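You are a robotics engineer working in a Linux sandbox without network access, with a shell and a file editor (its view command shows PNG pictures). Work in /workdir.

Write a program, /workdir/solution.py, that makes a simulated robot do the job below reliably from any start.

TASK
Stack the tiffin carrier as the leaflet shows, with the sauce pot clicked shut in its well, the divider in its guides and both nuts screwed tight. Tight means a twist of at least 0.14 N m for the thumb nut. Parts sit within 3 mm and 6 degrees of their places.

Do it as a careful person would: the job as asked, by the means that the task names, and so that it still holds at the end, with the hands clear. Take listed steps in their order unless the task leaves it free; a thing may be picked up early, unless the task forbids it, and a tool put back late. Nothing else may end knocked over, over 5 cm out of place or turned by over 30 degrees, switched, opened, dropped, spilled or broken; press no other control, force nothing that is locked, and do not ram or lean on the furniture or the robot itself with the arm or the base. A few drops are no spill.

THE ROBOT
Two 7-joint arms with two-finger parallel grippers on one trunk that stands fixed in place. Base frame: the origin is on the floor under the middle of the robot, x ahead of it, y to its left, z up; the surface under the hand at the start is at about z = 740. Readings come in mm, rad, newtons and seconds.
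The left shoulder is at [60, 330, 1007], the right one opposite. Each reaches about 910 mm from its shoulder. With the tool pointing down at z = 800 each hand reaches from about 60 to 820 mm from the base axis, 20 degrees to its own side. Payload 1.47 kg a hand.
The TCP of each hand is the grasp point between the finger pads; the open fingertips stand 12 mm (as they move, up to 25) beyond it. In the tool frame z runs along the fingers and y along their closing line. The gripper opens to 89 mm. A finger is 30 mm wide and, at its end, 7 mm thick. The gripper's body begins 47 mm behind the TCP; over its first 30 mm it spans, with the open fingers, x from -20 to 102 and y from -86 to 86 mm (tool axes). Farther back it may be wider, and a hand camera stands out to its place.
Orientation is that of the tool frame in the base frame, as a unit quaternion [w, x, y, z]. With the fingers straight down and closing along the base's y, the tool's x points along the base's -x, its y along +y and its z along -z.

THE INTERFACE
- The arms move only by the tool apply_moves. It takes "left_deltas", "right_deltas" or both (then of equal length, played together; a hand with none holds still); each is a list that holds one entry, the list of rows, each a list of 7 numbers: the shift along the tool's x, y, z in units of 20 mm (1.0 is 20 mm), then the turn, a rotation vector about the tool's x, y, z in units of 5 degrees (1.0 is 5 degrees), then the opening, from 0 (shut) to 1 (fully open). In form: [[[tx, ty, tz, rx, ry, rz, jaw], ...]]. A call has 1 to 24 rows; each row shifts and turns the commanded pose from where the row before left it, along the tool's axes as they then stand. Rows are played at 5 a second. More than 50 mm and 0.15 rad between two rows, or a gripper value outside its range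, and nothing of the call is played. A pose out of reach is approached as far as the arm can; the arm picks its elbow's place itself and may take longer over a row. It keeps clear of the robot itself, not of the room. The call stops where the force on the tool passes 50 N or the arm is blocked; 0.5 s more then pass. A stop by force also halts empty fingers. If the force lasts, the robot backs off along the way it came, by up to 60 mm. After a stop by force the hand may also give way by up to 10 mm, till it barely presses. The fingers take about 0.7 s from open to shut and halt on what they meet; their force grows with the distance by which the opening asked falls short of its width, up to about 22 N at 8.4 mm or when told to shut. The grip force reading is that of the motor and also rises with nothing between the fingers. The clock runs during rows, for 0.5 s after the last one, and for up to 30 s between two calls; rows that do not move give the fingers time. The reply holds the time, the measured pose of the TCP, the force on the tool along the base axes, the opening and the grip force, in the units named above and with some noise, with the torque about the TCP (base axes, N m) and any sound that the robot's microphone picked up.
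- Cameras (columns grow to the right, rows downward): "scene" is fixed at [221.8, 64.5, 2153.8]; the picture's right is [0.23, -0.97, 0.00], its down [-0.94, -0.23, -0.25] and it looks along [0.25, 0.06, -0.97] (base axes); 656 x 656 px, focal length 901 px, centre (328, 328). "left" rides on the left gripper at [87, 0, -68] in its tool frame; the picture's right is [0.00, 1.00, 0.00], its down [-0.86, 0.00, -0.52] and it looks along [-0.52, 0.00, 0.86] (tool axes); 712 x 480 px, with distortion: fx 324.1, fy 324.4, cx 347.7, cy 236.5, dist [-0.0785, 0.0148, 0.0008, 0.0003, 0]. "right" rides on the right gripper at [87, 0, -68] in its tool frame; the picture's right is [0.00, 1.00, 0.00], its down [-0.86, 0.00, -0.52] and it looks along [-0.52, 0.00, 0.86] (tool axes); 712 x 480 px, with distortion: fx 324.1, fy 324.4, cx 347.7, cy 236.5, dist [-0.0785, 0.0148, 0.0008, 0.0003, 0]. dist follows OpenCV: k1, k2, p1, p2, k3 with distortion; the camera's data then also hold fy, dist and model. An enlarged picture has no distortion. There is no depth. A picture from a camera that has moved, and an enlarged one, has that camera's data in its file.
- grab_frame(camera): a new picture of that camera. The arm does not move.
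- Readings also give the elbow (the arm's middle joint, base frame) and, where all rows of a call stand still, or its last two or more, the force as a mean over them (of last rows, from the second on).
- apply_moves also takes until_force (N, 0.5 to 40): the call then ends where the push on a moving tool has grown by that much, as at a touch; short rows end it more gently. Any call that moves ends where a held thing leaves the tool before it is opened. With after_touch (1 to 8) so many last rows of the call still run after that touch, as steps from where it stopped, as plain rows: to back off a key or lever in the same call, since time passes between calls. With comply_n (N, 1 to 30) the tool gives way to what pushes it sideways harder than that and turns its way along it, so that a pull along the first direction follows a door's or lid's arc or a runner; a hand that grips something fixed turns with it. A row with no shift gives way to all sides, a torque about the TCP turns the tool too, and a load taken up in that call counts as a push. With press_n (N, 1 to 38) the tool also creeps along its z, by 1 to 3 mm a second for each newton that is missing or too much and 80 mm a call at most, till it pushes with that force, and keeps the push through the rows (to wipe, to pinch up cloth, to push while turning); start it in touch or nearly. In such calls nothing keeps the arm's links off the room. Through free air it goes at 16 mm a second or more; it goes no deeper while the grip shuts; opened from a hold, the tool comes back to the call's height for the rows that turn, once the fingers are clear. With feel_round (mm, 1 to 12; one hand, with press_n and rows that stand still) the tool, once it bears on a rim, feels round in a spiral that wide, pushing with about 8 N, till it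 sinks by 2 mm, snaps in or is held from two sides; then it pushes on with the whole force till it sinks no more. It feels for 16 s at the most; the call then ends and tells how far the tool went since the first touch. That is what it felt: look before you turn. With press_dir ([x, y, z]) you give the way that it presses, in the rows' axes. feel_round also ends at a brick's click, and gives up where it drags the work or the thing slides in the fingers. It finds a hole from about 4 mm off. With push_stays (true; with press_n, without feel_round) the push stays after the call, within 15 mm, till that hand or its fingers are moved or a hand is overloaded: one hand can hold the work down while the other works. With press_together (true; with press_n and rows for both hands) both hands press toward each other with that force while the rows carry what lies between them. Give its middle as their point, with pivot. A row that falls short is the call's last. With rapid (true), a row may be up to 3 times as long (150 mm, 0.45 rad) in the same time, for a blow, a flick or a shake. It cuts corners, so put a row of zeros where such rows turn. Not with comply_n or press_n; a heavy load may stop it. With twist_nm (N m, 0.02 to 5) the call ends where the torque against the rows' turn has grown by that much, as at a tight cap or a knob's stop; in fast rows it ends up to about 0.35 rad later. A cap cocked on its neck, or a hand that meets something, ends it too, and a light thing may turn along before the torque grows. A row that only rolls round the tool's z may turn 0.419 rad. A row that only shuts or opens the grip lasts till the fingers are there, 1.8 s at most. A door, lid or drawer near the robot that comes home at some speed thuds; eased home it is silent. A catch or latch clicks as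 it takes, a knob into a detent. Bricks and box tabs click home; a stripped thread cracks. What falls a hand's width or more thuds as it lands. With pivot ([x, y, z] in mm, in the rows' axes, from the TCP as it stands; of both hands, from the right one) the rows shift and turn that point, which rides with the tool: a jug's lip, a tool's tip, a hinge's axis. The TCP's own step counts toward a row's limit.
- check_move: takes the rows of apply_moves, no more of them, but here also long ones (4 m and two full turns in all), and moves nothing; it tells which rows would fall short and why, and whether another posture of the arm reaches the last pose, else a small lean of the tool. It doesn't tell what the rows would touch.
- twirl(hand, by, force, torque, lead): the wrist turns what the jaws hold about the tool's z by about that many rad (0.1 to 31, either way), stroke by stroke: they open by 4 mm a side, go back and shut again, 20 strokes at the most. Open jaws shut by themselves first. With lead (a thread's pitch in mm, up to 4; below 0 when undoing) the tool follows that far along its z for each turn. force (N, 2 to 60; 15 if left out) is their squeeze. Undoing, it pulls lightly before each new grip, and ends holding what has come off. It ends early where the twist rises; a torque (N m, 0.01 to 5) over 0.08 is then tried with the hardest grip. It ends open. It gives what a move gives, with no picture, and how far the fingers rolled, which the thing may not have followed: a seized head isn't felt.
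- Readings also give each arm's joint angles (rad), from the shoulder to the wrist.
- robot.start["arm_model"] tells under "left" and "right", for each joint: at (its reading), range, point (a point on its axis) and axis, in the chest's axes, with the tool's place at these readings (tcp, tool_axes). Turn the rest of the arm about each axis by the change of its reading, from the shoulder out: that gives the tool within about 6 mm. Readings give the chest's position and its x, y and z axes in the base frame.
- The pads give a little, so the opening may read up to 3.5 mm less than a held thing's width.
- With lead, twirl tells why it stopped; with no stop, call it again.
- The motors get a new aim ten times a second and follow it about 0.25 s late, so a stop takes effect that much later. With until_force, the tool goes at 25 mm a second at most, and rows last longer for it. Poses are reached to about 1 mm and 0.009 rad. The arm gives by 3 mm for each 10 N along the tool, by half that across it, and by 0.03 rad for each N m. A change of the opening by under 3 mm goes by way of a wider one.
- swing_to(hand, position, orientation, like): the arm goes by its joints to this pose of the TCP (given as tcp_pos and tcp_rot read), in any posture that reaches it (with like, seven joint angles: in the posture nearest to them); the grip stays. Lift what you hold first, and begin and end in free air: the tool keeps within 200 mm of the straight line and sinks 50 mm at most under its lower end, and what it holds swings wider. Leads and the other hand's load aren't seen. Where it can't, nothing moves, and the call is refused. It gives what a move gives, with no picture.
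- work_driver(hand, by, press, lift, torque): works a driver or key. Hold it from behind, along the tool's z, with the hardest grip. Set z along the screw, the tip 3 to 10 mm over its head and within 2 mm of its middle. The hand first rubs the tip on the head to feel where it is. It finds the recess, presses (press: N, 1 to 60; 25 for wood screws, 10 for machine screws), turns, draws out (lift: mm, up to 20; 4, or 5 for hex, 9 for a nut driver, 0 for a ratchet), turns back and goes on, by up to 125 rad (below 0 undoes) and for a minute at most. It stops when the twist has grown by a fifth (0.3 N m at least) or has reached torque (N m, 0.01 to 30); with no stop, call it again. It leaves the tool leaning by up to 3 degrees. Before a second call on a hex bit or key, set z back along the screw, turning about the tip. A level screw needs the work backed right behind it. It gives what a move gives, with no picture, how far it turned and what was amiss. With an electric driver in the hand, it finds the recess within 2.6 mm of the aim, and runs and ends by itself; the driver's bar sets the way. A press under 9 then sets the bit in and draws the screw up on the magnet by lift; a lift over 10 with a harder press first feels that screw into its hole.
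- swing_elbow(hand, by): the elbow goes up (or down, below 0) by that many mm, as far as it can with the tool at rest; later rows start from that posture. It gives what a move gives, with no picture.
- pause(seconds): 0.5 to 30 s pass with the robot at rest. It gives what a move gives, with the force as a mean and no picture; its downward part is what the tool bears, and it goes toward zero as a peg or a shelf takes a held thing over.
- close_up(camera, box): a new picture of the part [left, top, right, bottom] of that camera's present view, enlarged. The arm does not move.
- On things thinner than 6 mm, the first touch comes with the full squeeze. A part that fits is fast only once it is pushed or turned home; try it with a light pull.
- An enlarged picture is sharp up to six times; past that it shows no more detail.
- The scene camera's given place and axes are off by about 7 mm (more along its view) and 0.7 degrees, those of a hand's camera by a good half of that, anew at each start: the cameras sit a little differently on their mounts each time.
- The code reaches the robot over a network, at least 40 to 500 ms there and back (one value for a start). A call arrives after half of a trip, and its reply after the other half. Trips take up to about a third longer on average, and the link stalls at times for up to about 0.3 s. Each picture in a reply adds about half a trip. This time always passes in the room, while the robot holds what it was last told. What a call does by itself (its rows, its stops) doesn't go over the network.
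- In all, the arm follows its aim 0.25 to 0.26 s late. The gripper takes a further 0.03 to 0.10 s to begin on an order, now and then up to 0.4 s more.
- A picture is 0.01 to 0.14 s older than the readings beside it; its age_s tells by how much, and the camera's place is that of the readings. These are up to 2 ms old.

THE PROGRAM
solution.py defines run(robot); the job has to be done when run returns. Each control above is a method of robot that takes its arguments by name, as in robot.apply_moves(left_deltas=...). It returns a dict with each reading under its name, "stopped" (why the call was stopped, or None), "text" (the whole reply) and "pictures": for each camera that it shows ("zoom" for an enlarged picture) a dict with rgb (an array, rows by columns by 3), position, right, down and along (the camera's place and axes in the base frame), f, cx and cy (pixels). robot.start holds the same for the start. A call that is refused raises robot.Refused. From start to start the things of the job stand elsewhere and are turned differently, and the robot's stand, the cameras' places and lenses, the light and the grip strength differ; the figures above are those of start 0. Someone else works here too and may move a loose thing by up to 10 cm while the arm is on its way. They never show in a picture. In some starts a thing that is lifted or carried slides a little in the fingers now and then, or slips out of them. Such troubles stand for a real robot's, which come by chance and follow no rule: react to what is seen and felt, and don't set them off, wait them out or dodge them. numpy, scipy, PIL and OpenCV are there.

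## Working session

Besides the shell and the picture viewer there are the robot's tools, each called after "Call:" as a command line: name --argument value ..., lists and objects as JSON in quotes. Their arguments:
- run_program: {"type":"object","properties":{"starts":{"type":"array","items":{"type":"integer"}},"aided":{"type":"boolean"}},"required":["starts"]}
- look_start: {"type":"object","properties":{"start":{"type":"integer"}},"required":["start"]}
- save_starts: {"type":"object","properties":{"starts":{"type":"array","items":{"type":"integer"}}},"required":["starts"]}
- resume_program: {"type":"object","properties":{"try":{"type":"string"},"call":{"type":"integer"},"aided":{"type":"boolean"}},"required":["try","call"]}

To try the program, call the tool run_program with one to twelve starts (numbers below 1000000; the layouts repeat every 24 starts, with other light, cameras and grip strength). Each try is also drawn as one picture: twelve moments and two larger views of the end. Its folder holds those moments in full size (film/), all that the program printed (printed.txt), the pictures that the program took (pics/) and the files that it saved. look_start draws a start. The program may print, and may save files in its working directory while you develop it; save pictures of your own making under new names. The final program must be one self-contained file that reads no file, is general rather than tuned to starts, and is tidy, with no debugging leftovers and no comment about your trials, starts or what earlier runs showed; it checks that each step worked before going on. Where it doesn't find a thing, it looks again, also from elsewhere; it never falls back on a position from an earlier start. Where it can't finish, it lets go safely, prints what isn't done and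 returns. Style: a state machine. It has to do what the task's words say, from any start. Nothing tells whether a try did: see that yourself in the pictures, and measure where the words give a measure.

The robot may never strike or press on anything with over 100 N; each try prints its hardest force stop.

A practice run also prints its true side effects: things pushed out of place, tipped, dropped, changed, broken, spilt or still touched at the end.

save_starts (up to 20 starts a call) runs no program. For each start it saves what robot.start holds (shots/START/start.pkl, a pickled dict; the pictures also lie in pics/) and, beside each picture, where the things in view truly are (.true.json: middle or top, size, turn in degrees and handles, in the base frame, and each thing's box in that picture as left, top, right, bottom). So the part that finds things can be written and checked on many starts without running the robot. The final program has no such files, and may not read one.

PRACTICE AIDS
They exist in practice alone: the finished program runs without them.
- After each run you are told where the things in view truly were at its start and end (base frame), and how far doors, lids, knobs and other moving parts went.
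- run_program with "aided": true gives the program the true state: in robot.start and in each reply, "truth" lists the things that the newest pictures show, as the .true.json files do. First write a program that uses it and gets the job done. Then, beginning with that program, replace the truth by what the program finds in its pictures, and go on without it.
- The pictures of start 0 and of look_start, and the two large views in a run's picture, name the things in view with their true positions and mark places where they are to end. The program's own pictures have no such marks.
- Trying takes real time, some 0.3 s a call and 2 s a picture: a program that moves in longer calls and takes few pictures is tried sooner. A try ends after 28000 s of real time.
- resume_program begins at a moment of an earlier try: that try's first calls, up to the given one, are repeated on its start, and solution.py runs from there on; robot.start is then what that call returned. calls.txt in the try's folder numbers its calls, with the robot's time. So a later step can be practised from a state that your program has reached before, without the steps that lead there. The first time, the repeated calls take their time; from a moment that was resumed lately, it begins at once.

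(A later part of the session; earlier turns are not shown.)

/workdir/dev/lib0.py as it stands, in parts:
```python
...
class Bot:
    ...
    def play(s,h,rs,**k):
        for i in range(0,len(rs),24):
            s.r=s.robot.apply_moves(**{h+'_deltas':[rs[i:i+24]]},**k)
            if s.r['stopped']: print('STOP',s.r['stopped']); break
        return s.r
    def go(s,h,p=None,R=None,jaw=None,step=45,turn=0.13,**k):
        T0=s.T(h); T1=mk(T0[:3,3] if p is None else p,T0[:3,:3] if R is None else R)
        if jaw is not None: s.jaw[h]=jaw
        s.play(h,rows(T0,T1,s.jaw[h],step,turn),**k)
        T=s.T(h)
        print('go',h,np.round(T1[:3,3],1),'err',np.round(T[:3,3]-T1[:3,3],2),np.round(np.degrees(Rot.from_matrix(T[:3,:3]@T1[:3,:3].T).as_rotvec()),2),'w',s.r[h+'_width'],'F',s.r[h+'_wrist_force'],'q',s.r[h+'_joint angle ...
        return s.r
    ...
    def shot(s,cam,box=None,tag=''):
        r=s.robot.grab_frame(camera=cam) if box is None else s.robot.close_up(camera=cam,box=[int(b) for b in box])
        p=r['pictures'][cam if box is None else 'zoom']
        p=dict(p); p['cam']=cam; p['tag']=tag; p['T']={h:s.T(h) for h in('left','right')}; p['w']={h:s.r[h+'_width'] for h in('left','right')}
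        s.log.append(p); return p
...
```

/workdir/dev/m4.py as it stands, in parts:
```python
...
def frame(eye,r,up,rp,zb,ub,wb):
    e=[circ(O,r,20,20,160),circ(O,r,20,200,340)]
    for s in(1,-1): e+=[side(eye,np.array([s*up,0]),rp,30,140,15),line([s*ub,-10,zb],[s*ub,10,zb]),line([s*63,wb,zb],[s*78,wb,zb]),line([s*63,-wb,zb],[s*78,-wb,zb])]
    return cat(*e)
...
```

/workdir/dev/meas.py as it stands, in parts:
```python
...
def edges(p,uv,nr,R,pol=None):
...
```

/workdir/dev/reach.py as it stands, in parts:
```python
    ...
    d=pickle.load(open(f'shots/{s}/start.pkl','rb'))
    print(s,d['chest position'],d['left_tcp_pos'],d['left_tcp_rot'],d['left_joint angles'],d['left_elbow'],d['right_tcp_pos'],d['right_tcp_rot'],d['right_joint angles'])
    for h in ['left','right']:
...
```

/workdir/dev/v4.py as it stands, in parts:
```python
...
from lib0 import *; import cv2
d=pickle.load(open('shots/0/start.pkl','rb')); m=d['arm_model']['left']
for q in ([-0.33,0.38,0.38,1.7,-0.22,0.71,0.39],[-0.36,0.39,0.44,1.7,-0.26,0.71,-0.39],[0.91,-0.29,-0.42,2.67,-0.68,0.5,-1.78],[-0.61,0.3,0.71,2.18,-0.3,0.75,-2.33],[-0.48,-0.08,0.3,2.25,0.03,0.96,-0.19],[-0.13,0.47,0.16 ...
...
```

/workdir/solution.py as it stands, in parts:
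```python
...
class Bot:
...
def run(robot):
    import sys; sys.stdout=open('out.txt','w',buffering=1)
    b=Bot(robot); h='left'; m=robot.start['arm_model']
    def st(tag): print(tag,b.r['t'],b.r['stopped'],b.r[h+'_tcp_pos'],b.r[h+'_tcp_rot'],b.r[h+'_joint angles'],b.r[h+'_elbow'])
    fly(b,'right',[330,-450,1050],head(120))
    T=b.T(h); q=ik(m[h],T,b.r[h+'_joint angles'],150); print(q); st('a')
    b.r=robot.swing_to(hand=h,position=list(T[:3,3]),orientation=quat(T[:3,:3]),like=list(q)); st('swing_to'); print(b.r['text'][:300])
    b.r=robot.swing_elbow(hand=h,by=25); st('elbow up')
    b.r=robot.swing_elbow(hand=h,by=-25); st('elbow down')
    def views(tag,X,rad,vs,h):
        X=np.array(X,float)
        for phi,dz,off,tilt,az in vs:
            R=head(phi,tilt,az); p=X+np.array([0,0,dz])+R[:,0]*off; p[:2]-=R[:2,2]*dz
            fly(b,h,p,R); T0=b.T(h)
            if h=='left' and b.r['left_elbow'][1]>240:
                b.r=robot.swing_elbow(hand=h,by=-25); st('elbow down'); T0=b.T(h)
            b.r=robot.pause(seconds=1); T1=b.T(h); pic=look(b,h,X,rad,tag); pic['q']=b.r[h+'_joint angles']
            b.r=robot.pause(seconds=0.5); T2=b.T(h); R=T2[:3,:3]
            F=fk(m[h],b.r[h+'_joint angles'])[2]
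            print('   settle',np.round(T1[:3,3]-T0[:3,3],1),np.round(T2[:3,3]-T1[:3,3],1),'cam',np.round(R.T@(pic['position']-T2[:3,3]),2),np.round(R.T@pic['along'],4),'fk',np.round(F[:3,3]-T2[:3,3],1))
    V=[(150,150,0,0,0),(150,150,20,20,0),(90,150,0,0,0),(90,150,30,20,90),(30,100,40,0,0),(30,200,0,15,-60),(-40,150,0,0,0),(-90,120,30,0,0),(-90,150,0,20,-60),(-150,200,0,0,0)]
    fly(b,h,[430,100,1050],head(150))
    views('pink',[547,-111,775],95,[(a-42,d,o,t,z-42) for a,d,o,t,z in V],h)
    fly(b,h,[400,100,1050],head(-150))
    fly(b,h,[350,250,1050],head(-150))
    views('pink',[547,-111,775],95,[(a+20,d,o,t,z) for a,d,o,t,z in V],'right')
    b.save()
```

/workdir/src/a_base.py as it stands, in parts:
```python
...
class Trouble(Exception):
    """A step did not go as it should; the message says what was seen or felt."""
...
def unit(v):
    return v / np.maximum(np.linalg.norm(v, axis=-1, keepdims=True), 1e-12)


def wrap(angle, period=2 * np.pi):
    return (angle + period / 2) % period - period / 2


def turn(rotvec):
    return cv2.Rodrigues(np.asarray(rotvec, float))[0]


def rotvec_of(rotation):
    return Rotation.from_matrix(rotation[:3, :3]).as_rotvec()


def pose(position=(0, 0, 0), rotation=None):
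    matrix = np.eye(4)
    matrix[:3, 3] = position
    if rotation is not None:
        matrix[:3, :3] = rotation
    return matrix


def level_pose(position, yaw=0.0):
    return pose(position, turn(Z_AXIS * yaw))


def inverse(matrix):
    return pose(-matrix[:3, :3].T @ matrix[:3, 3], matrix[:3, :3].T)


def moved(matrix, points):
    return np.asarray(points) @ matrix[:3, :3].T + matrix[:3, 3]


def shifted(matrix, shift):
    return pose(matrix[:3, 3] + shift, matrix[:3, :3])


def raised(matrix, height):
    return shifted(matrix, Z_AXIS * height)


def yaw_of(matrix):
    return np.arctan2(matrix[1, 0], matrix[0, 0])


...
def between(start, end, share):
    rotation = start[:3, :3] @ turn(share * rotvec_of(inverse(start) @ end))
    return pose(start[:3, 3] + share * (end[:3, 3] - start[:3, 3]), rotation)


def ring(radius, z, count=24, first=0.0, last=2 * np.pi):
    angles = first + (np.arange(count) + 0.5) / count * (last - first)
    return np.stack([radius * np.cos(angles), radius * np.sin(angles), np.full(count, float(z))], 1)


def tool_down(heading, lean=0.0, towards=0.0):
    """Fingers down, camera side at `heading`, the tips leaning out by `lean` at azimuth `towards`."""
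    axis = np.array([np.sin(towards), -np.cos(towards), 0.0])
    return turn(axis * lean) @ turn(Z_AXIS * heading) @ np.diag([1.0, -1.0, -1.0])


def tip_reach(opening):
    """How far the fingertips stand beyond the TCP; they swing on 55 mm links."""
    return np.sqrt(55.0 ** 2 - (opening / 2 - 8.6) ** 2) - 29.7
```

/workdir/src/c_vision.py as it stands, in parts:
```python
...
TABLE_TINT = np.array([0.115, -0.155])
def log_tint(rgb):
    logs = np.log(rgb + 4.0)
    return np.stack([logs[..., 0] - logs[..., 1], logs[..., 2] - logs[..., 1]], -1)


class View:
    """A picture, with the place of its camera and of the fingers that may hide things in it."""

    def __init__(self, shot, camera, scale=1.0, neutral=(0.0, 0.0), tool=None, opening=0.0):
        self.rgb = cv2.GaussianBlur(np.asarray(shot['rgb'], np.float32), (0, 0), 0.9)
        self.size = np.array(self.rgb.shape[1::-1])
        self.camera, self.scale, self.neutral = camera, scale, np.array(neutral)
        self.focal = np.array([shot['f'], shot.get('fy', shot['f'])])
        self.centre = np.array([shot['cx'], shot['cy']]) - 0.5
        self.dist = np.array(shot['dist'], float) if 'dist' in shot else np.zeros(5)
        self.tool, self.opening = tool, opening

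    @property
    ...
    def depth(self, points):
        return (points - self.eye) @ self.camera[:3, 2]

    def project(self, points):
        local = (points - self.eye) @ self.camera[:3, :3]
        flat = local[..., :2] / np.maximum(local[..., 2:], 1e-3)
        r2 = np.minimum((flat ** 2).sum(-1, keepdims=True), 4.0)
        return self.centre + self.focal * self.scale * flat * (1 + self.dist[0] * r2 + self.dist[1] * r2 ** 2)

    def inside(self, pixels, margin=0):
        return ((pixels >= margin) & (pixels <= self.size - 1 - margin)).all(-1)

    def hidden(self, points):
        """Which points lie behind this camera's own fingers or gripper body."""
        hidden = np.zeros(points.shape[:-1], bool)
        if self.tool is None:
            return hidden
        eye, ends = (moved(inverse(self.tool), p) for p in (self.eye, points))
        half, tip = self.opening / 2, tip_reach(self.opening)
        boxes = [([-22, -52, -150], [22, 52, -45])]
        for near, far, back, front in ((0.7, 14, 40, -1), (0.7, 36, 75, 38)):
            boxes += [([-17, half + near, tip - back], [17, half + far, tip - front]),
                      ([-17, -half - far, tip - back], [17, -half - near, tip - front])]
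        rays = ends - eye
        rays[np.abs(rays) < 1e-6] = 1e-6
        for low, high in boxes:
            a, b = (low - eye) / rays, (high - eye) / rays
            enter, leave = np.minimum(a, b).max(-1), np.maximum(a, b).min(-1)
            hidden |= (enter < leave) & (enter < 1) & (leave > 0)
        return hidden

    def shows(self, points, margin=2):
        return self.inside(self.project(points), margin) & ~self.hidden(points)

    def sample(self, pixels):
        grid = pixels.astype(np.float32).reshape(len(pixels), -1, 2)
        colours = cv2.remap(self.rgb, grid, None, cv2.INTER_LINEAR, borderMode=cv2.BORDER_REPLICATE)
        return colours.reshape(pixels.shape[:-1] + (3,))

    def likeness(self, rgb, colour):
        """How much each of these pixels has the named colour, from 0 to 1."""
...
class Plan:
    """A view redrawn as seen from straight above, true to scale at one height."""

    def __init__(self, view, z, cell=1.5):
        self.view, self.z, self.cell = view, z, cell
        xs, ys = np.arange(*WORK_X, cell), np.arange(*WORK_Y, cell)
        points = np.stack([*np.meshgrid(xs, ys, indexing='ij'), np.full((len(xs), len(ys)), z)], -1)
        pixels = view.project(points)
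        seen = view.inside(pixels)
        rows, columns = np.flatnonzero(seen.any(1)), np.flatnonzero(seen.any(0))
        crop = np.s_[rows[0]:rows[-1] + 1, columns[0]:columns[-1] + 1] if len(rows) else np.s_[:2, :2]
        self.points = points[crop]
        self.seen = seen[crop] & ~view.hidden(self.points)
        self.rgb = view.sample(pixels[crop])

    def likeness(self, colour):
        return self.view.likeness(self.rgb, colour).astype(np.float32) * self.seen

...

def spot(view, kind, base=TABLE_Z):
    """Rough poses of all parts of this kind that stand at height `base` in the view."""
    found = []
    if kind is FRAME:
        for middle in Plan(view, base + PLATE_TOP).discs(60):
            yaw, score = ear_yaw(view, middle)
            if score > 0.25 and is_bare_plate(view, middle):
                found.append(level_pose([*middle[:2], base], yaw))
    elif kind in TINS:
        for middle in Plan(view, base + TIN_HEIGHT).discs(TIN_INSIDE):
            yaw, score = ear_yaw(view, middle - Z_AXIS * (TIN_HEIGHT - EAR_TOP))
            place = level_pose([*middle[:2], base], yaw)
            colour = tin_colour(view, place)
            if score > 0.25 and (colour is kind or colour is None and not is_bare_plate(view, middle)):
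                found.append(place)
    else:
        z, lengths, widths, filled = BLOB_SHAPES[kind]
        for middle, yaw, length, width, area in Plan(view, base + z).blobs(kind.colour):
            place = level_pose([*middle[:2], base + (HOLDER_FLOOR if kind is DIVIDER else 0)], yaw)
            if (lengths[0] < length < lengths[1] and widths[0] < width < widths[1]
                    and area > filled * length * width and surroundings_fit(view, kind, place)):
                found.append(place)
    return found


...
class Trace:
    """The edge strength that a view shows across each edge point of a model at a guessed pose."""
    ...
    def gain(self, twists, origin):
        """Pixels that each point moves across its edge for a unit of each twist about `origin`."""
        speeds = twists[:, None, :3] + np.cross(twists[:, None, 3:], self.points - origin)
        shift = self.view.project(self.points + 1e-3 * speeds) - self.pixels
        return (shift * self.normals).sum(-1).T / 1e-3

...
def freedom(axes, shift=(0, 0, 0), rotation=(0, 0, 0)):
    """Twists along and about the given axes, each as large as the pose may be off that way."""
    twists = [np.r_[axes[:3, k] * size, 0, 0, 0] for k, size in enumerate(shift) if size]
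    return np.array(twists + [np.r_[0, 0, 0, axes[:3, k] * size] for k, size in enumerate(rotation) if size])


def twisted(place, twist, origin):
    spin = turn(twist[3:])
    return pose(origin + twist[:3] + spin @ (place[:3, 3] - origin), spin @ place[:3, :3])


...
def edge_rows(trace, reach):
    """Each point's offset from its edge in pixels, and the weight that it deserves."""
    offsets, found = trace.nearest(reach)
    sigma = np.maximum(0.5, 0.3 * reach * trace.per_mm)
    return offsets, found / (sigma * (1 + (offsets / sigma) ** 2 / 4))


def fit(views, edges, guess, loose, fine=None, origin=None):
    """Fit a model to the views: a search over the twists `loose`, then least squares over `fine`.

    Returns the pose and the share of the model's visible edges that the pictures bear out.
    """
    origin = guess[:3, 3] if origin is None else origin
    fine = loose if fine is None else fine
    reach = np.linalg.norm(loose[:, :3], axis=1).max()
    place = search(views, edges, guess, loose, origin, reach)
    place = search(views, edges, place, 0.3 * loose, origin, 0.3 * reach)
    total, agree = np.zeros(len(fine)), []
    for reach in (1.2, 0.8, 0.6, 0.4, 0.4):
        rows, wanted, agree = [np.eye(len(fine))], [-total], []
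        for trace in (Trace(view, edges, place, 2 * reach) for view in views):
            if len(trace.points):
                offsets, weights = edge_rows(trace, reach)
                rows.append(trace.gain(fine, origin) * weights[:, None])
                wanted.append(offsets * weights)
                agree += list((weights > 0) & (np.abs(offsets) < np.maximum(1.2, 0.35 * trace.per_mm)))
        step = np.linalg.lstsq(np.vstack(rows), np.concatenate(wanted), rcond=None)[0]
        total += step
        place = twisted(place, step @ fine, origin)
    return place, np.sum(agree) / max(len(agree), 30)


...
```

```bash
cd /workdir; python3 - <<'E'
import re
s=open('src/c_vision.py').read()
s=s.replace('''    def __init__(self, view, z, cell=1.5):
        self.view, self.z, self.cell = view, z, cell
        xs, ys = np.arange(*WORK_X, cell), np.arange(*WORK_Y, cell)
        points = np.stack([*np.meshgrid(xs, ys, indexing='ij'), np.full((len(xs), len(ys)), z)], -1)
        pixels = view.project(points)
        seen = view.inside(pixels)
        rows, columns = np.flatnonzero(seen.any(1)), np.flatnonzero(seen.any(0))
        crop = np.s_[rows[0]:rows[-1] + 1, columns[0]:columns[-1] + 1] if len(rows) else np.s_[:2, :2]
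        self.points = points[crop]
        self.seen = seen[crop] & ~view.hidden(self.points)
        self.rgb = view.sample(pixels[crop])
''','''    def __init__(self, view, z, cell=1.5):
        self.view, self.z, self.cell = view, z, cell
        rough = grid_points(WORK_X, WORK_Y, z, 20)
        hits = rough[view.inside(view.project(rough))]
        if not len(hits):
            hits = rough[0, :1]
        self.points = grid_points(*zip(hits.min(0)[:2] - 20, hits.max(0)[:2] + 20), z, cell)
        pixels = view.project(self.points)
        self.seen = view.shows(self.points, 0)
        self.rgb = view.sample(pixels)
''')
s=s.replace('''class View:
''','''def grid_points(x_range, y_range, z, cell):
    xs, ys = np.arange(*x_range, cell), np.arange(*y_range, cell)
    return np.stack([*np.meshgrid(xs, ys, indexing='ij'), np.full((len(xs), len(ys)), float(z))], -1)


class View:
''',1)
old=s[s.index('    def hidden(self'):s.index('    def shows(self')]
new='''    def hidden(self, pixels):
        """Which pixels show this camera's own fingers or gripper body."""
        columns, rows = np.clip(np.rint(pixels), 0, self.size - 1).astype(int).T
        return self.mask[rows, columns].T

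    def _gripper_mask(self, tool, opening):
        mask = np.zeros(self.size[::-1], np.uint8)
        half, tip = opening / 2, tip_reach(opening)
        boxes = [((-22, 22), (-54, 54), (-50, -44))]
        for side in (-1, 1):
            boxes += [((-16, 16), (side * (half - 0.5), side * (half + 14)), (tip - 40, tip + 1)),
                      ((-14, 14), (side * (half / 2), side * (half + 32)), (-46, tip - 37))]
        for box in boxes if tool is not None else []:
            corners = self.project(moved(tool, list(itertools.product(*box))))
            cv2.fillConvexPoly(mask, cv2.convexHull(np.clip(corners, -3e4, 3e4).astype(np.int32)), 1)
        return mask > 0

'''
s=s.replace(old,new)
s=s.replace("        self.tool, self.opening = tool, opening\n","        self.tool = tool\n        self.mask = self._gripper_mask(tool, opening)\n")
s=s.replace("        return self.inside(self.project(points), margin) & ~self.hidden(points)","        pixels = self.project(points)\n        return self.inside(pixels, margin) & ~self.hidden(pixels)")
s=s.replace('''def spot(view, kind, base=TABLE_Z):''','''def neutral_tint(view):
    """The tint that grey things have in this camera, taken from the table's wood."""
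    plan = Plan(view, TABLE_Z, 8)
    tints = log_tint(plan.rgb[plan.seen])
    tints = tints[(np.abs(tints - [0.29, -0.29]) < 0.21).all(1)]
    table = np.median(tints, 0)
    return np.median(tints[np.linalg.norm(tints - table, axis=1) < 0.06], 0) - TABLE_TINT


def spot(view, kind, base=TABLE_Z):''')
s+='''
def calibrate(views, edges, places):
    """Solve for a hand camera's mount and focal scale from views of one part that stands still.

    `places` are the part's poses as fitted in each view alone. Returns the mount, the scale, the
    part's pose and the share of its edges that agree with them.
    """
    mount, scale, place = inverse(views[0].tool) @ views[0].camera, views[0].scale, places[0]
    place = level_pose(np.mean([p[:3, 3] for p in places], 0), yaw_of(place))
    of_part = freedom(np.eye(3), (20, 20, 3), (0, 0, 0.1))
    total = np.zeros(11)
    for reach in (0.6, 0.6, 0.6, 0.6, 0.6, 0.5, 0.5):
        rows, wanted, agree = [np.eye(11)], [-total], []
        for view, alone in zip(views, places):
            trace = Trace(view, edges, alone, 2 * reach)
            offsets, weights = edge_rows(trace, reach)
            seen = trace.pixels + offsets[:, None] * trace.normals
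            view.camera, view.scale = view.tool @ mount, scale
            trace.points = moved(place @ inverse(alone), trace.points)
            trace.pixels = view.project(trace.points)
            offsets = ((seen - trace.pixels) * trace.normals).sum(1)
            of_camera = freedom(view.camera, (5, 5, 5), (0.01, 0.01, 0.01))
            of_scale = 0.004 * ((trace.pixels - view.centre) * trace.normals).sum(1)
            gains = [trace.gain(of_part, place[:3, 3]), -trace.gain(of_camera, view.eye), of_scale[:, None]]
            rows.append(np.hstack(gains) * weights[:, None] * 0.15)
            wanted.append(offsets * weights * 0.15)
            agree += list(np.abs(offsets) < 0.5 * trace.per_mm)
        step = np.linalg.lstsq(np.vstack(rows), np.concatenate(wanted), rcond=None)[0]
        total += step
        place = twisted(place, step[:4] @ of_part, place[:3, 3])
        mount = mount @ pose(5 * step[4:7], turn(0.01 * step[7:10]))
        scale += 0.004 * step[10]
    return mount, scale, place, np.mean(agree)

'''
# the edges are measured once, before the cameras are moved
old=s[s.index("    total = np.zeros(11)"):s.index("            view.camera, view.scale = view.tool @ mount, scale")]
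new='''    traces = [Trace(view, edges, alone, 1.2) for view, alone in zip(views, places)]
    sightings = []
    for trace, alone in zip(traces, places):
        offsets, weights = edge_rows(trace, 0.5)
        sightings.append((moved(inverse(alone), trace.points), trace.pixels + offsets[:, None] * trace.normals,
                          0.15 * weights))
    total = np.zeros(11)
    for _ in range(4):
        rows, wanted, agree = [np.eye(11)], [-total], []
        for view, trace, (points, seen, weights) in zip(views, traces, sightings):
'''
s=s.replace(old,new).replace("trace.points = moved(place @ inverse(alone), trace.points)","trace.points = moved(place, points)").replace(" * weights[:, None] * 0.15)"," * weights[:, None])").replace("offsets * weights * 0.15)","offsets * weights)")
open('src/c_vision.py','w').write(s)
E
cat > src/d_room.py <<'E'

# ---------------------------------------------------------------------------------------- room

LOOSE_TOP = 48.0
LEAFLET_LEAN = 0.5


def hand_balls(opening):
    """The gripper, its camera and the wrist as balls (x, y, z, radius) in the tool's frame."""
    half, tip = opening / 2, tip_reach(opening)
    knee_y, knee_z = np.interp(opening, (0, 45, 89), (43, 60, 74)), np.interp(opening, (0, 45, 89), (-44, -50, -66))
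    balls = [(0, 0, -68, 22), (-42, 0, -95, 23), (92, 0, -76, 19), (74, 0, -90, 8), (60, 0, -100, 8),
             (46, 0, -110, 8), (0, 0, -175, 46), (0, 0, -215, 46), (0, 0, -250, 46)]
    for side in (-1, 1):
        balls += [(x, side * (half + 4), tip - 4, 4.5) for x in (-11, 0, 11)]
        balls += [(x, side * (half + 6), tip - back, 6.5) for x in (-9, 0, 9) for back in (14, 24, 34)]
        balls += [(0, side * (half + 9), tip - 48, 13), (0, side * knee_y, knee_z, 13),
                  (0, side * (half + 9 + knee_y) / 2, (tip - 48 + knee_z) / 2, 12),
                  (0, side * 30, -68, 22), (0, side * 23, -95, 28), (0, side * 14, -130, 37)]
    return np.array(balls, float)


def load_balls(kind, hold):
    """A held part as balls in the tool's frame."""
    balls = []
    for x, radius, top in kind.bulk:
        size = min(radius, max(top / 2, 6))
        spots = ring(radius - size, top / 2, 12) if radius > size + 2 else np.array([[0, 0, top / 2]])
        balls += [(*centre, size) for centre in moved(hold, spots + X_AXIS * x)]
    return np.array(balls)


class Room:
    """What a hand must keep clear of: the wall, the leaflet, loose things and the carrier."""
    CELL = 4.0

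    def __init__(self):
        self.cells = grid_points(WORK_X, WORK_Y, TABLE_Z, self.CELL)
        self.taken = np.zeros(self.cells.shape[:2], bool)
        self.gap_to_loose = self.gap_to_tall = np.full(self.taken.shape, 1e3)
        self.wall_y = WORK_Y[1]
        self.pillars = np.zeros((0, 4))

    def _table(self, view):
        """Which cells the view shows, and which of them as bare table."""
        rgb = ndimage.uniform_filter(view.sample(view.project(self.cells)), (2, 2, 1))
        seen = view.shows(self.cells)
        return seen, seen & (view.likeness(rgb, 'table') > 0.3)

    def _gaps(self, mask):
        return ndimage.distance_transform_edt(~mask) * self.CELL - self.CELL / 2

    def find_wall(self, view):
        seen, table = self._table(view)
        ys = self.cells[0, :, 1]
        ends = (seen.sum(0) > 15) & (table.sum(0) < 0.15 * seen.sum(0)) & (ys > view.eye[1])
        if ends.any():
            self.wall_y = ys[ends][0]

    def note(self, views, within=None):
        """Take over what these views show of the table, or only the part (middle, radius) of it."""
        seen, table = (np.any(maps, 0) for maps in zip(*map(self._table, views)))
        if within is not None:
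            seen &= np.linalg.norm(self.cells[..., :2] - within[0][:2], axis=-1) < within[1]
        self.taken[seen] = ndimage.binary_opening(~table, np.ones((2, 2)))[seen]
        self.gap_to_loose = self._gaps(self.taken)

    def find_leaflet(self, views):
        """Mark the wide patches at the back of the table as tall."""
        seen, table = (np.any(maps, 0) for maps in zip(*map(self._table, views)))
        back = seen & ~table & (self.cells[..., 0] > 780) & (self.cells[..., 1] < self.wall_y - 30)
        back = np.pad(ndimage.binary_closing(back, np.ones((3, 3))), ((0, 30), (0, 0)), 'edge')
        tall = ndimage.binary_opening(back, np.ones((22, 36)))[:-30]
        self.gap_to_tall = self._gaps(np.maximum.accumulate(tall, 0))

    def clear(self, kind, place, margin=9.0):
        """Forget the patch that this part covers, so that the fingers may go there."""
        for x, radius, _ in kind.bulk:
            middle = moved(place, [x, 0, 0])
            self.taken &= np.linalg.norm(self.cells[..., :2] - middle[:2], axis=-1) > radius + margin
        self.gap_to_loose = self._gaps(self.taken)

    def set_carrier(self, frame, stacked):
        """Let the frame and the parts on it, given as (kind, pose), stand in the way."""
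        self.pillars = np.array([(*moved(place, [x, 0, 0])[:2], radius, place[2, 3] + top)
                                 for kind, place in [(FRAME, frame), *stacked] for x, radius, top in kind.bulk])

    def _lookup(self, gaps, x, y):
        rows = np.clip(np.rint((x - WORK_X[0]) / self.CELL).astype(int), 0, gaps.shape[0] - 1)
        columns = np.clip(np.rint((y - WORK_Y[0]) / self.CELL).astype(int), 0, gaps.shape[1] - 1)
        return gaps[rows, columns]

    def free_round(self, points):
        """The width of bare table round each point."""
        x, y = points[..., 0], points[..., 1]
        gaps = [self._lookup(self.gap_to_loose, x, y), self.wall_y - y]
        gaps += [np.hypot(x - px, y - py) - radius for px, py, radius, _ in self.pillars]
        return np.minimum.reduce(gaps)

    def clearance(self, tools, balls, loose=True, lowest_pillar=0.0):
        """The least gap between these balls, at each of the tool's poses, and the room."""
        x, y, z = np.concatenate([moved(tool, balls[:, :3]) for tool in tools]).T
        radii = np.tile(balls[:, 3], len(tools))
        gaps = [self.wall_y - y, self._lookup(self.gap_to_tall, x - LEAFLET_LEAN * (z - TABLE_Z), y)]
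        if loose:
            gaps.append(np.maximum(self._lookup(self.gap_to_loose, x, y), z - TABLE_Z - LOOSE_TOP))
        for px, py, radius, top in self.pillars[self.pillars[:, 3] > lowest_pillar]:
            beside, above = np.hypot(x - px, y - py) - radius, z - top
            gaps.append(np.hypot(np.maximum(beside, 0), np.maximum(above, 0)))
        return float((np.minimum.reduce(gaps) - radii).min())

E
cat > src/e_arm.py <<'E'

# ---------------------------------------------------------------------------------------- arms

FULL_OPENING = 89.0
CRUISE_Z = 1025.0
LONGEST_REACH = 641.0
JOINT_AXES = np.array([Z_AXIS, Y_AXIS] * 3 + [Z_AXIS])
FLANGE_TO_TOOL = np.diag([-1.0, -1.0, 1.0])


def euler_zyz(rotation):
    return np.array([np.arctan2(rotation[1, 2], rotation[0, 2]), np.arccos(np.clip(rotation[2, 2], -1, 1)),
                     np.arctan2(rotation[2, 1], -rotation[2, 0])])


class Linkage:
    """The kinematics of one arm, from the robot's own model of it."""

    def __init__(self, model, chest):
        place, points, axes = np.eye(4), [], []
        for point, axis, angle in zip(np.array(model['point']), unit(np.array(model['axis'])), model['at']):
            points.append(moved(place, point))
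            axes.append(place[:3, :3] @ axis)
            place = place @ pose(point - turn(-angle * axis) @ point, turn(-angle * axis))
        self.shoulder = np.array(chest) + points[1]
        self.upper, self.fore = points[3] - points[1], points[5] - points[3]
        self.hand = moved(place, model['tcp']) - points[5]
        self.signs = np.sign((np.array(axes) * JOINT_AXES).sum(1))
        self.low, self.high = np.array(model['range']).T
        self.outward = np.sign(self.shoulder[1])

    def forward(self, joints):
        """The tool's pose, and the middles of the elbow's and the wrist's housings."""
        turns = list(itertools.accumulate(map(turn, JOINT_AXES * (self.signs * joints)[:, None]), np.matmul))
        elbow = self.shoulder + turns[2] @ self.upper
        wrist = elbow + turns[3] @ self.fore
        housings = [elbow + 100 * self.outward * turns[3][:, 1], wrist + 50 * self.outward * turns[4][:, 1]]
        return pose(wrist + turns[5] @ self.hand, turns[6] @ FLANGE_TO_TOOL), np.array(housings)

    def stretch(self, tool):
        """About how far the wrist is from the shoulder at this pose."""
        along = tool[:3, 2]
        way = tool[:3, 3] - self.hand[2] * along - self.shoulder
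        level = unit(way * [1, 1, 0])
        return np.linalg.norm(way + self.hand[0] * unit(level - (level @ along) * along))

    def solve(self, tool, swivel):
        """The postures that reach a pose with the elbow swung in from the top by `swivel`."""
        if self.stretch(tool) > LONGEST_REACH + 4:
            return []
        along, upper, fore = tool[:3, 2], np.linalg.norm(self.upper), np.linalg.norm(self.fore)
        way = tool[:3, 3] - self.hand[2] * along - self.shoulder
        forearm = unit(way * [1, 1, 0])
        for _ in range(10):
            wrist = way + self.hand[0] * unit(forearm - (forearm @ along) * along)
            length, ray = min(np.linalg.norm(wrist), upper + fore - 1), unit(wrist)
            up = unit(Z_AXIS - ray[2] * ray)
            bend = np.cos(swivel) * up - np.sin(swivel) * self.outward * np.cross(up, ray)
            share = (upper ** 2 - fore ** 2 + length ** 2) / (2 * length)
            elbow = share * ray + np.sqrt(max(upper ** 2 - share ** 2, 0)) * bend
            hinge = np.cross(bend, ray)
            forearm = turn(-hinge * np.arctan2(self.fore[0], self.fore[2])) @ unit(wrist - elbow)
        spine = turn(-hinge * np.arctan2(self.upper[0], self.upper[2])) @ unit(elbow)
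        upper_arm = np.column_stack([np.cross(hinge, spine), hinge, spine])
        bent = np.arctan2(forearm @ upper_arm[:, 0], forearm @ spine) % (2 * np.pi)
        at_wrist = euler_zyz((upper_arm @ turn(Y_AXIS * bent)).T @ tool[:3, :3] @ FLANGE_TO_TOOL)
        if np.linalg.norm(wrist) > LONGEST_REACH or at_wrist[1] < 0.25 or abs(at_wrist[0]) > 1.8:
            return []
        at_shoulder = euler_zyz(upper_arm)
        mirrored = wrap(at_shoulder * [1, -1, 1] + [np.pi, 0, np.pi])
        postures = [self.signs * np.r_[first, bent, at_wrist] for first in (at_shoulder, mirrored)]
        return [q for q in postures if (q > self.low + 0.2).all() and (q < self.high - 0.2).all()]


class Camera:
    """One of the robot's cameras: where it sits, how it renders colour, and its pictures."""

    def __init__(self, robot, name, arm=None):
        self.robot, self.name, self.arm = robot, name, arm
        self.shot = robot.start['pictures'][name]
        given = pose(self.shot['position'], np.column_stack([self.shot[k] for k in ('right', 'down', 'along')]))
        self.mount = inverse(arm.tool) @ given if arm else given
        self.scale, self.neutral, self.calibrated = 1.0, (0.0, 0.0), False
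        self.neutral = neutral_tint(self.view(self.shot))

    def view(self, shot):
        if self.arm is None:
            return View(shot, self.mount, self.scale, self.neutral)
        tool = self.arm.tool
        return View(shot, tool @ self.mount, self.scale, self.neutral, tool, self.arm.width)

    def wide(self):
        if self.arm:
            self.arm.rest()
        return self.view(self.robot.grab_frame(camera=self.name)['pictures'][self.name])

    def close(self, points, margin):
        """An enlarged picture of these points with `margin` mm round them."""
        if self.arm:
            self.arm.rest()
        whole = self.view(self.shot)
        pixels = whole.project(points)
        spare = margin * whole.focal[0] / np.maximum(whole.depth(points), 30)[:, None]
        low, high = np.maximum((pixels - spare).min(0), 0), np.minimum((pixels + spare).max(0), whole.size)
        size = whole.size * np.clip(((high - low) / whole.size).max(), 1 / 6, 1)
        corner = np.clip((low + high - size) / 2, 0, whole.size - size)
        box = [int(round(value)) for value in (*corner, *(corner + size))]
        return self.view(self.robot.close_up(camera=self.name, box=box)['pictures']['zoom'])

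    def of(self, kind, place, margin=8.0):
        """An enlarged picture of a part."""
        eye = (self.arm.tool @ self.mount if self.arm else self.mount)[:3, 3]
        points = np.vstack([edge.points for edge in kind.edges(moved(inverse(place), eye))])
        return self.close(moved(place, points), margin)


@dataclass
class Readings:
    """The robot's newest readings, shared by both arms."""
    values: dict


class Arm:
    """One arm with its gripper and camera."""

    def __init__(self, robot, side, readings, room):
        self.robot, self.side, self.readings, self.room = robot, side, readings, room
        self.linkage = Linkage(robot.start['arm_model'][side], robot.start['chest position'])
        self.swivels = (30 * DEG, 50 * DEG) if side == 'left' else (0.0, -20 * DEG)
        self.opening = FULL_OPENING
        self.load = None
        self.at_rest = True
        self.camera = Camera(robot, side, self)

    def reading(self, name):
        return np.array(self.readings.values[f'{self.side}_{name}'], float)

    @property
    def tool(self):
        return pose(self.reading('tcp_pos'), Rotation.from_quat(np.roll(self.reading('tcp_rot'), -1)).as_matrix())

    @property
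    def width(self):
        return float(self.reading('width'))

    @property
    def balls(self):
        hand = hand_balls(max(self.width, self.opening))
        return hand if self.load is None else np.vstack([hand, load_balls(*self.load)])

    def call(self, control, **arguments):
        """Use one of the robot's controls, keep its readings, and return why it stopped, if it did."""
        try:
            reply = getattr(self.robot, control)(**arguments)
        except self.robot.Refused as refusal:
            raise Trouble(f'the {self.side} arm refused a move: {refusal}') from None
        self.readings.values, self.at_rest = reply, control == 'pause'
        return reply['stopped']

    def rest(self):
        if not self.at_rest:
            self.call('pause', seconds=0.5)

    def force(self, seconds=0.6):
        """The mean force on the tool at rest, along the base's axes."""
        self.call('pause', seconds=seconds)
        return self.reading('mean force')

    def play(self, path, **options):
        """Move through these poses, one row each; return why the move stopped, if it did."""
        rows = []
        for before, after in zip([self.tool, *path], path):
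            step = inverse(before) @ after
            row = [*(step[:3, 3] / 20), *(rotvec_of(step) / (5 * DEG)), self.opening / FULL_OPENING]
            rows.append([float(value) for value in row])
        for first in range(0, len(rows), 24):
            stop = self.call('apply_moves', **{f'{self.side}_deltas': [rows[first:first + 24]]}, **options)
            if stop:
                return stop
        return None

    def line(self, goal, step, start=None):
        start = self.tool if start is None else start
        count = max(np.linalg.norm(goal[:3, 3] - start[:3, 3]) / step,
                    np.linalg.norm(rotvec_of(inverse(start) @ goal)) / min(0.12, 0.01 * step), 1)
        count = int(np.ceil(count))
        return [between(start, goal, (k + 1) / count) for k in range(count)]

    def glide(self, *goals, step=25.0):
        """Move along straight lines through free air."""
        path = []
        for goal in goals:
            path += self.line(goal, step, path[-1] if path else None)
        stop = self.play(path)
        if stop:
            raise Trouble(f'the {self.side} hand was stopped: {stop}')

    def settle(self, goal, tolerance=0.25, step=15.0):
        """Go to a pose, and correct what the arm falls short by."""
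        for _ in range(5):
            self.glide(goal, step=step)
            self.rest()
            error = inverse(goal) @ self.tool
            if np.linalg.norm(error[:3, 3]) < tolerance and np.linalg.norm(rotvec_of(error)) < tolerance / 80:
                return

    def grip(self, opening):
        self.opening = float(np.clip(opening, 0, FULL_OPENING))
        self.play([self.tool] * 3)

    def wall_gap(self, joints):
        return self.room.wall_y - 45 - self.linkage.forward(joints)[1][:, 1].max()

    def posture(self, tool):
        """Joint angles for a pose that keep the arm off the wall, near the present ones; or None."""
        now = self.reading('joint angles')
        for swivel in self.swivels:
            postures = [q for q in self.linkage.solve(tool, swivel) if self.wall_gap(q) > 22]
            if postures:
                return min(postures, key=lambda q: np.abs(q - now)[:3].sum() + 2 * (q[1] < 0))
        return None

    def column(self, tool):
        """Poses from this one up to cruising height, drawn in as far as the arm's reach demands."""
        poses = [tool]
        limit = max(self.linkage.stretch(tool), LONGEST_REACH - 12)
        while poses[-1][2, 3] < CRUISE_Z - 1:
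            higher = raised(poses[-1], min(25.0, CRUISE_Z - poses[-1][2, 3]))
            while self.linkage.stretch(higher) > limit + 2:
                higher = shifted(higher, 2 * unit((self.linkage.shoulder - higher[:3, 3]) * [1, 1, 0]))
            poses.append(higher)
        return poses

    def rise(self):
        poses = self.column(self.tool)[1:]
        if poses:
            self.glide(*poses, step=30)

    def _swing_is_safe(self, start, end):
        postures = [start + share * (end - start) for share in np.linspace(0, 1, 25)]
        tools = [self.linkage.forward(q)[0] for q in postures]
        ends = [min(self.room.clearance([tool], self.balls) for tool in (tools[0], tools[-1])),
                min(self.wall_gap(q) for q in (start, end))]
        places = np.array([tool[:3, 3] for tool in tools])
        strays = np.linalg.norm(places - np.linspace(places[0], places[-1], len(places)), axis=1)
        return (self.room.clearance(tools, self.balls) > min(25, ends[0] - 3) and strays.max() < 120
                and min(map(self.wall_gap, postures)) > min(15, ends[1] - 3)
                and places[:, 2].min() > min(places[0, 2], places[-1, 2]) - 35)

    def _route(self, start, end, depth=0):
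        """Postures to swing through from one to another, each swing checked against the room."""
        if self._swing_is_safe(start, end):
            return [end]
        halfway = self.linkage.forward((start + end) / 2)[0]
        first, last = (self.linkage.forward(q)[0][:3, 3] for q in (start, end))
        middle = (first + last) / 2
        middle[2] = max(middle[2], CRUISE_Z)
        for share in (0.0, 0.5, 1.0) if depth < 3 else ():
            via = self.posture(pose(middle + share * ([480, 0.5 * self.linkage.shoulder[1], 1060] - middle),
                                    halfway[:3, :3]))
            before = None if via is None else self._route(start, via, depth + 1)
            after = None if before is None else self._route(via, end, depth + 1)
            if after is not None:
                return before + after
        return None

    def swing(self, goal):
        """Go to a pose through free air by the joints."""
        end = self.posture(goal)
        route = None if end is None else self._route(self.reading('joint angles'), end)
        if route is None:
            raise Trouble(f'the {self.side} arm has no clear way to {np.round(goal[:3, 3])}')
        for joints in route:
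            tool = goal if joints is end else self.linkage.forward(joints)[0]
            stop = self.call('swing_to', hand=self.side, position=tool[:3, 3].tolist(), like=joints.tolist(),
                             orientation=np.roll(Rotation.from_matrix(tool[:3, :3]).as_quat(), 1).tolist())
            if stop:
                raise Trouble(f'the {self.side} arm was stopped: {stop}')

    def travel(self, goal):
        """Rise, swing over and come down to a pose."""
        self.rise()
        column = self.column(goal)
        self.swing(column[-1])
        if len(column) > 1:
            self.glide(*column[-2::-1], step=30)

E
cat > dev/tik.py <<'E'
import pickle,time
exec(''.join(open(f'/workdir/src/{n}.py').read() for n in('a_base','b_parts','c_vision','d_room','e_arm')))
class Fake:
    def __init__(s,n): s.start=pickle.load(open(f'/workdir/shots/{n}/start.pkl','rb'))
if __name__=='__main__':
  for n in range(24):
    r=Fake(n); room=Room(); rd=Readings(r.start); L=Arm(r,'left',rd,room); R=Arm(r,'right',rd,room)
    room.find_wall(L.camera.view(L.camera.shot)); print(n,room.wall_y,round(L.wall_gap(L.reading('joint angles'))),end='; ')
  for a in (L,R):
    T=a.linkage.forward(a.reading('joint angles'))[0]; print(np.round(T-a.tool,2)[:3].ravel())
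    for p,h,l in(([600,170,950],90,0),([780,0,780],0,30),([300,a.linkage.shoulder[1],1050],120,0)):
        G=pose(p,tool_down(h*DEG,l*DEG,0)); t=time.time(); q=a.posture(G)
        print(None if q is None else (np.round(q,2),np.abs(a.linkage.forward(q)[0]-G).max().round(3),a.wall_gap(q).round()),round(time.time()-t,4))
E
python3 dev/tik.py
```

```text
0 492.0 66; 1 492.0 67; 2 500.0 36; 3 496.0 -9; 4 600.0 134; 5 492.0 105; 6 492.0 13; 7 544.0 99; 8 488.0 -20; 9 500.0 1; 10 492.0 -5; 11 500.0 -4; 12 492.0 -15; 13 604.0 104; 14 500.0 -5; 15 500.0 65; 16 504.0 -2; 17 496.0 -9; 18 496.0 117; 19 596.0 185; 20 496.0 153; 21 496.0 78; 22 492.0 80; 23 496.0 -10; [ 0.    0.   -0.   -0.34  0.   -0.   -0.   -0.64  0.   -0.    0.   -0.12]
(array([ 1.13,  0.56, -1.07,  1.65,  0.51,  1.25,  1.53]), np.float64(0.038), np.float64(174.0)) 0.0025
(array([ 0.78,  1.2 , -0.56,  1.03,  0.39,  0.55,  0.38]), np.float64(0.035), np.float64(232.0)) 0.0024
(array([-0.53, -0.9 ,  0.33,  2.46,  0.26,  1.55,  1.77]), np.float64(0.047), np.float64(98.0)) 0.0024
[ 0.   -0.    0.   -0.11 -0.   -0.    0.   -0.25 -0.    0.    0.    0.18]
None 0.0001
(array([ 0.47,  1.12,  0.  ,  1.03, -0.44,  0.56,  0.79]), np.float64(0.027), np.float64(540.0)) 0.0022
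(array([ 0.  , -0.84,  0.  ,  2.48,  0.  ,  1.5 , -2.09]), np.float64(0.039), np.float64(831.0)) 0.0022
```

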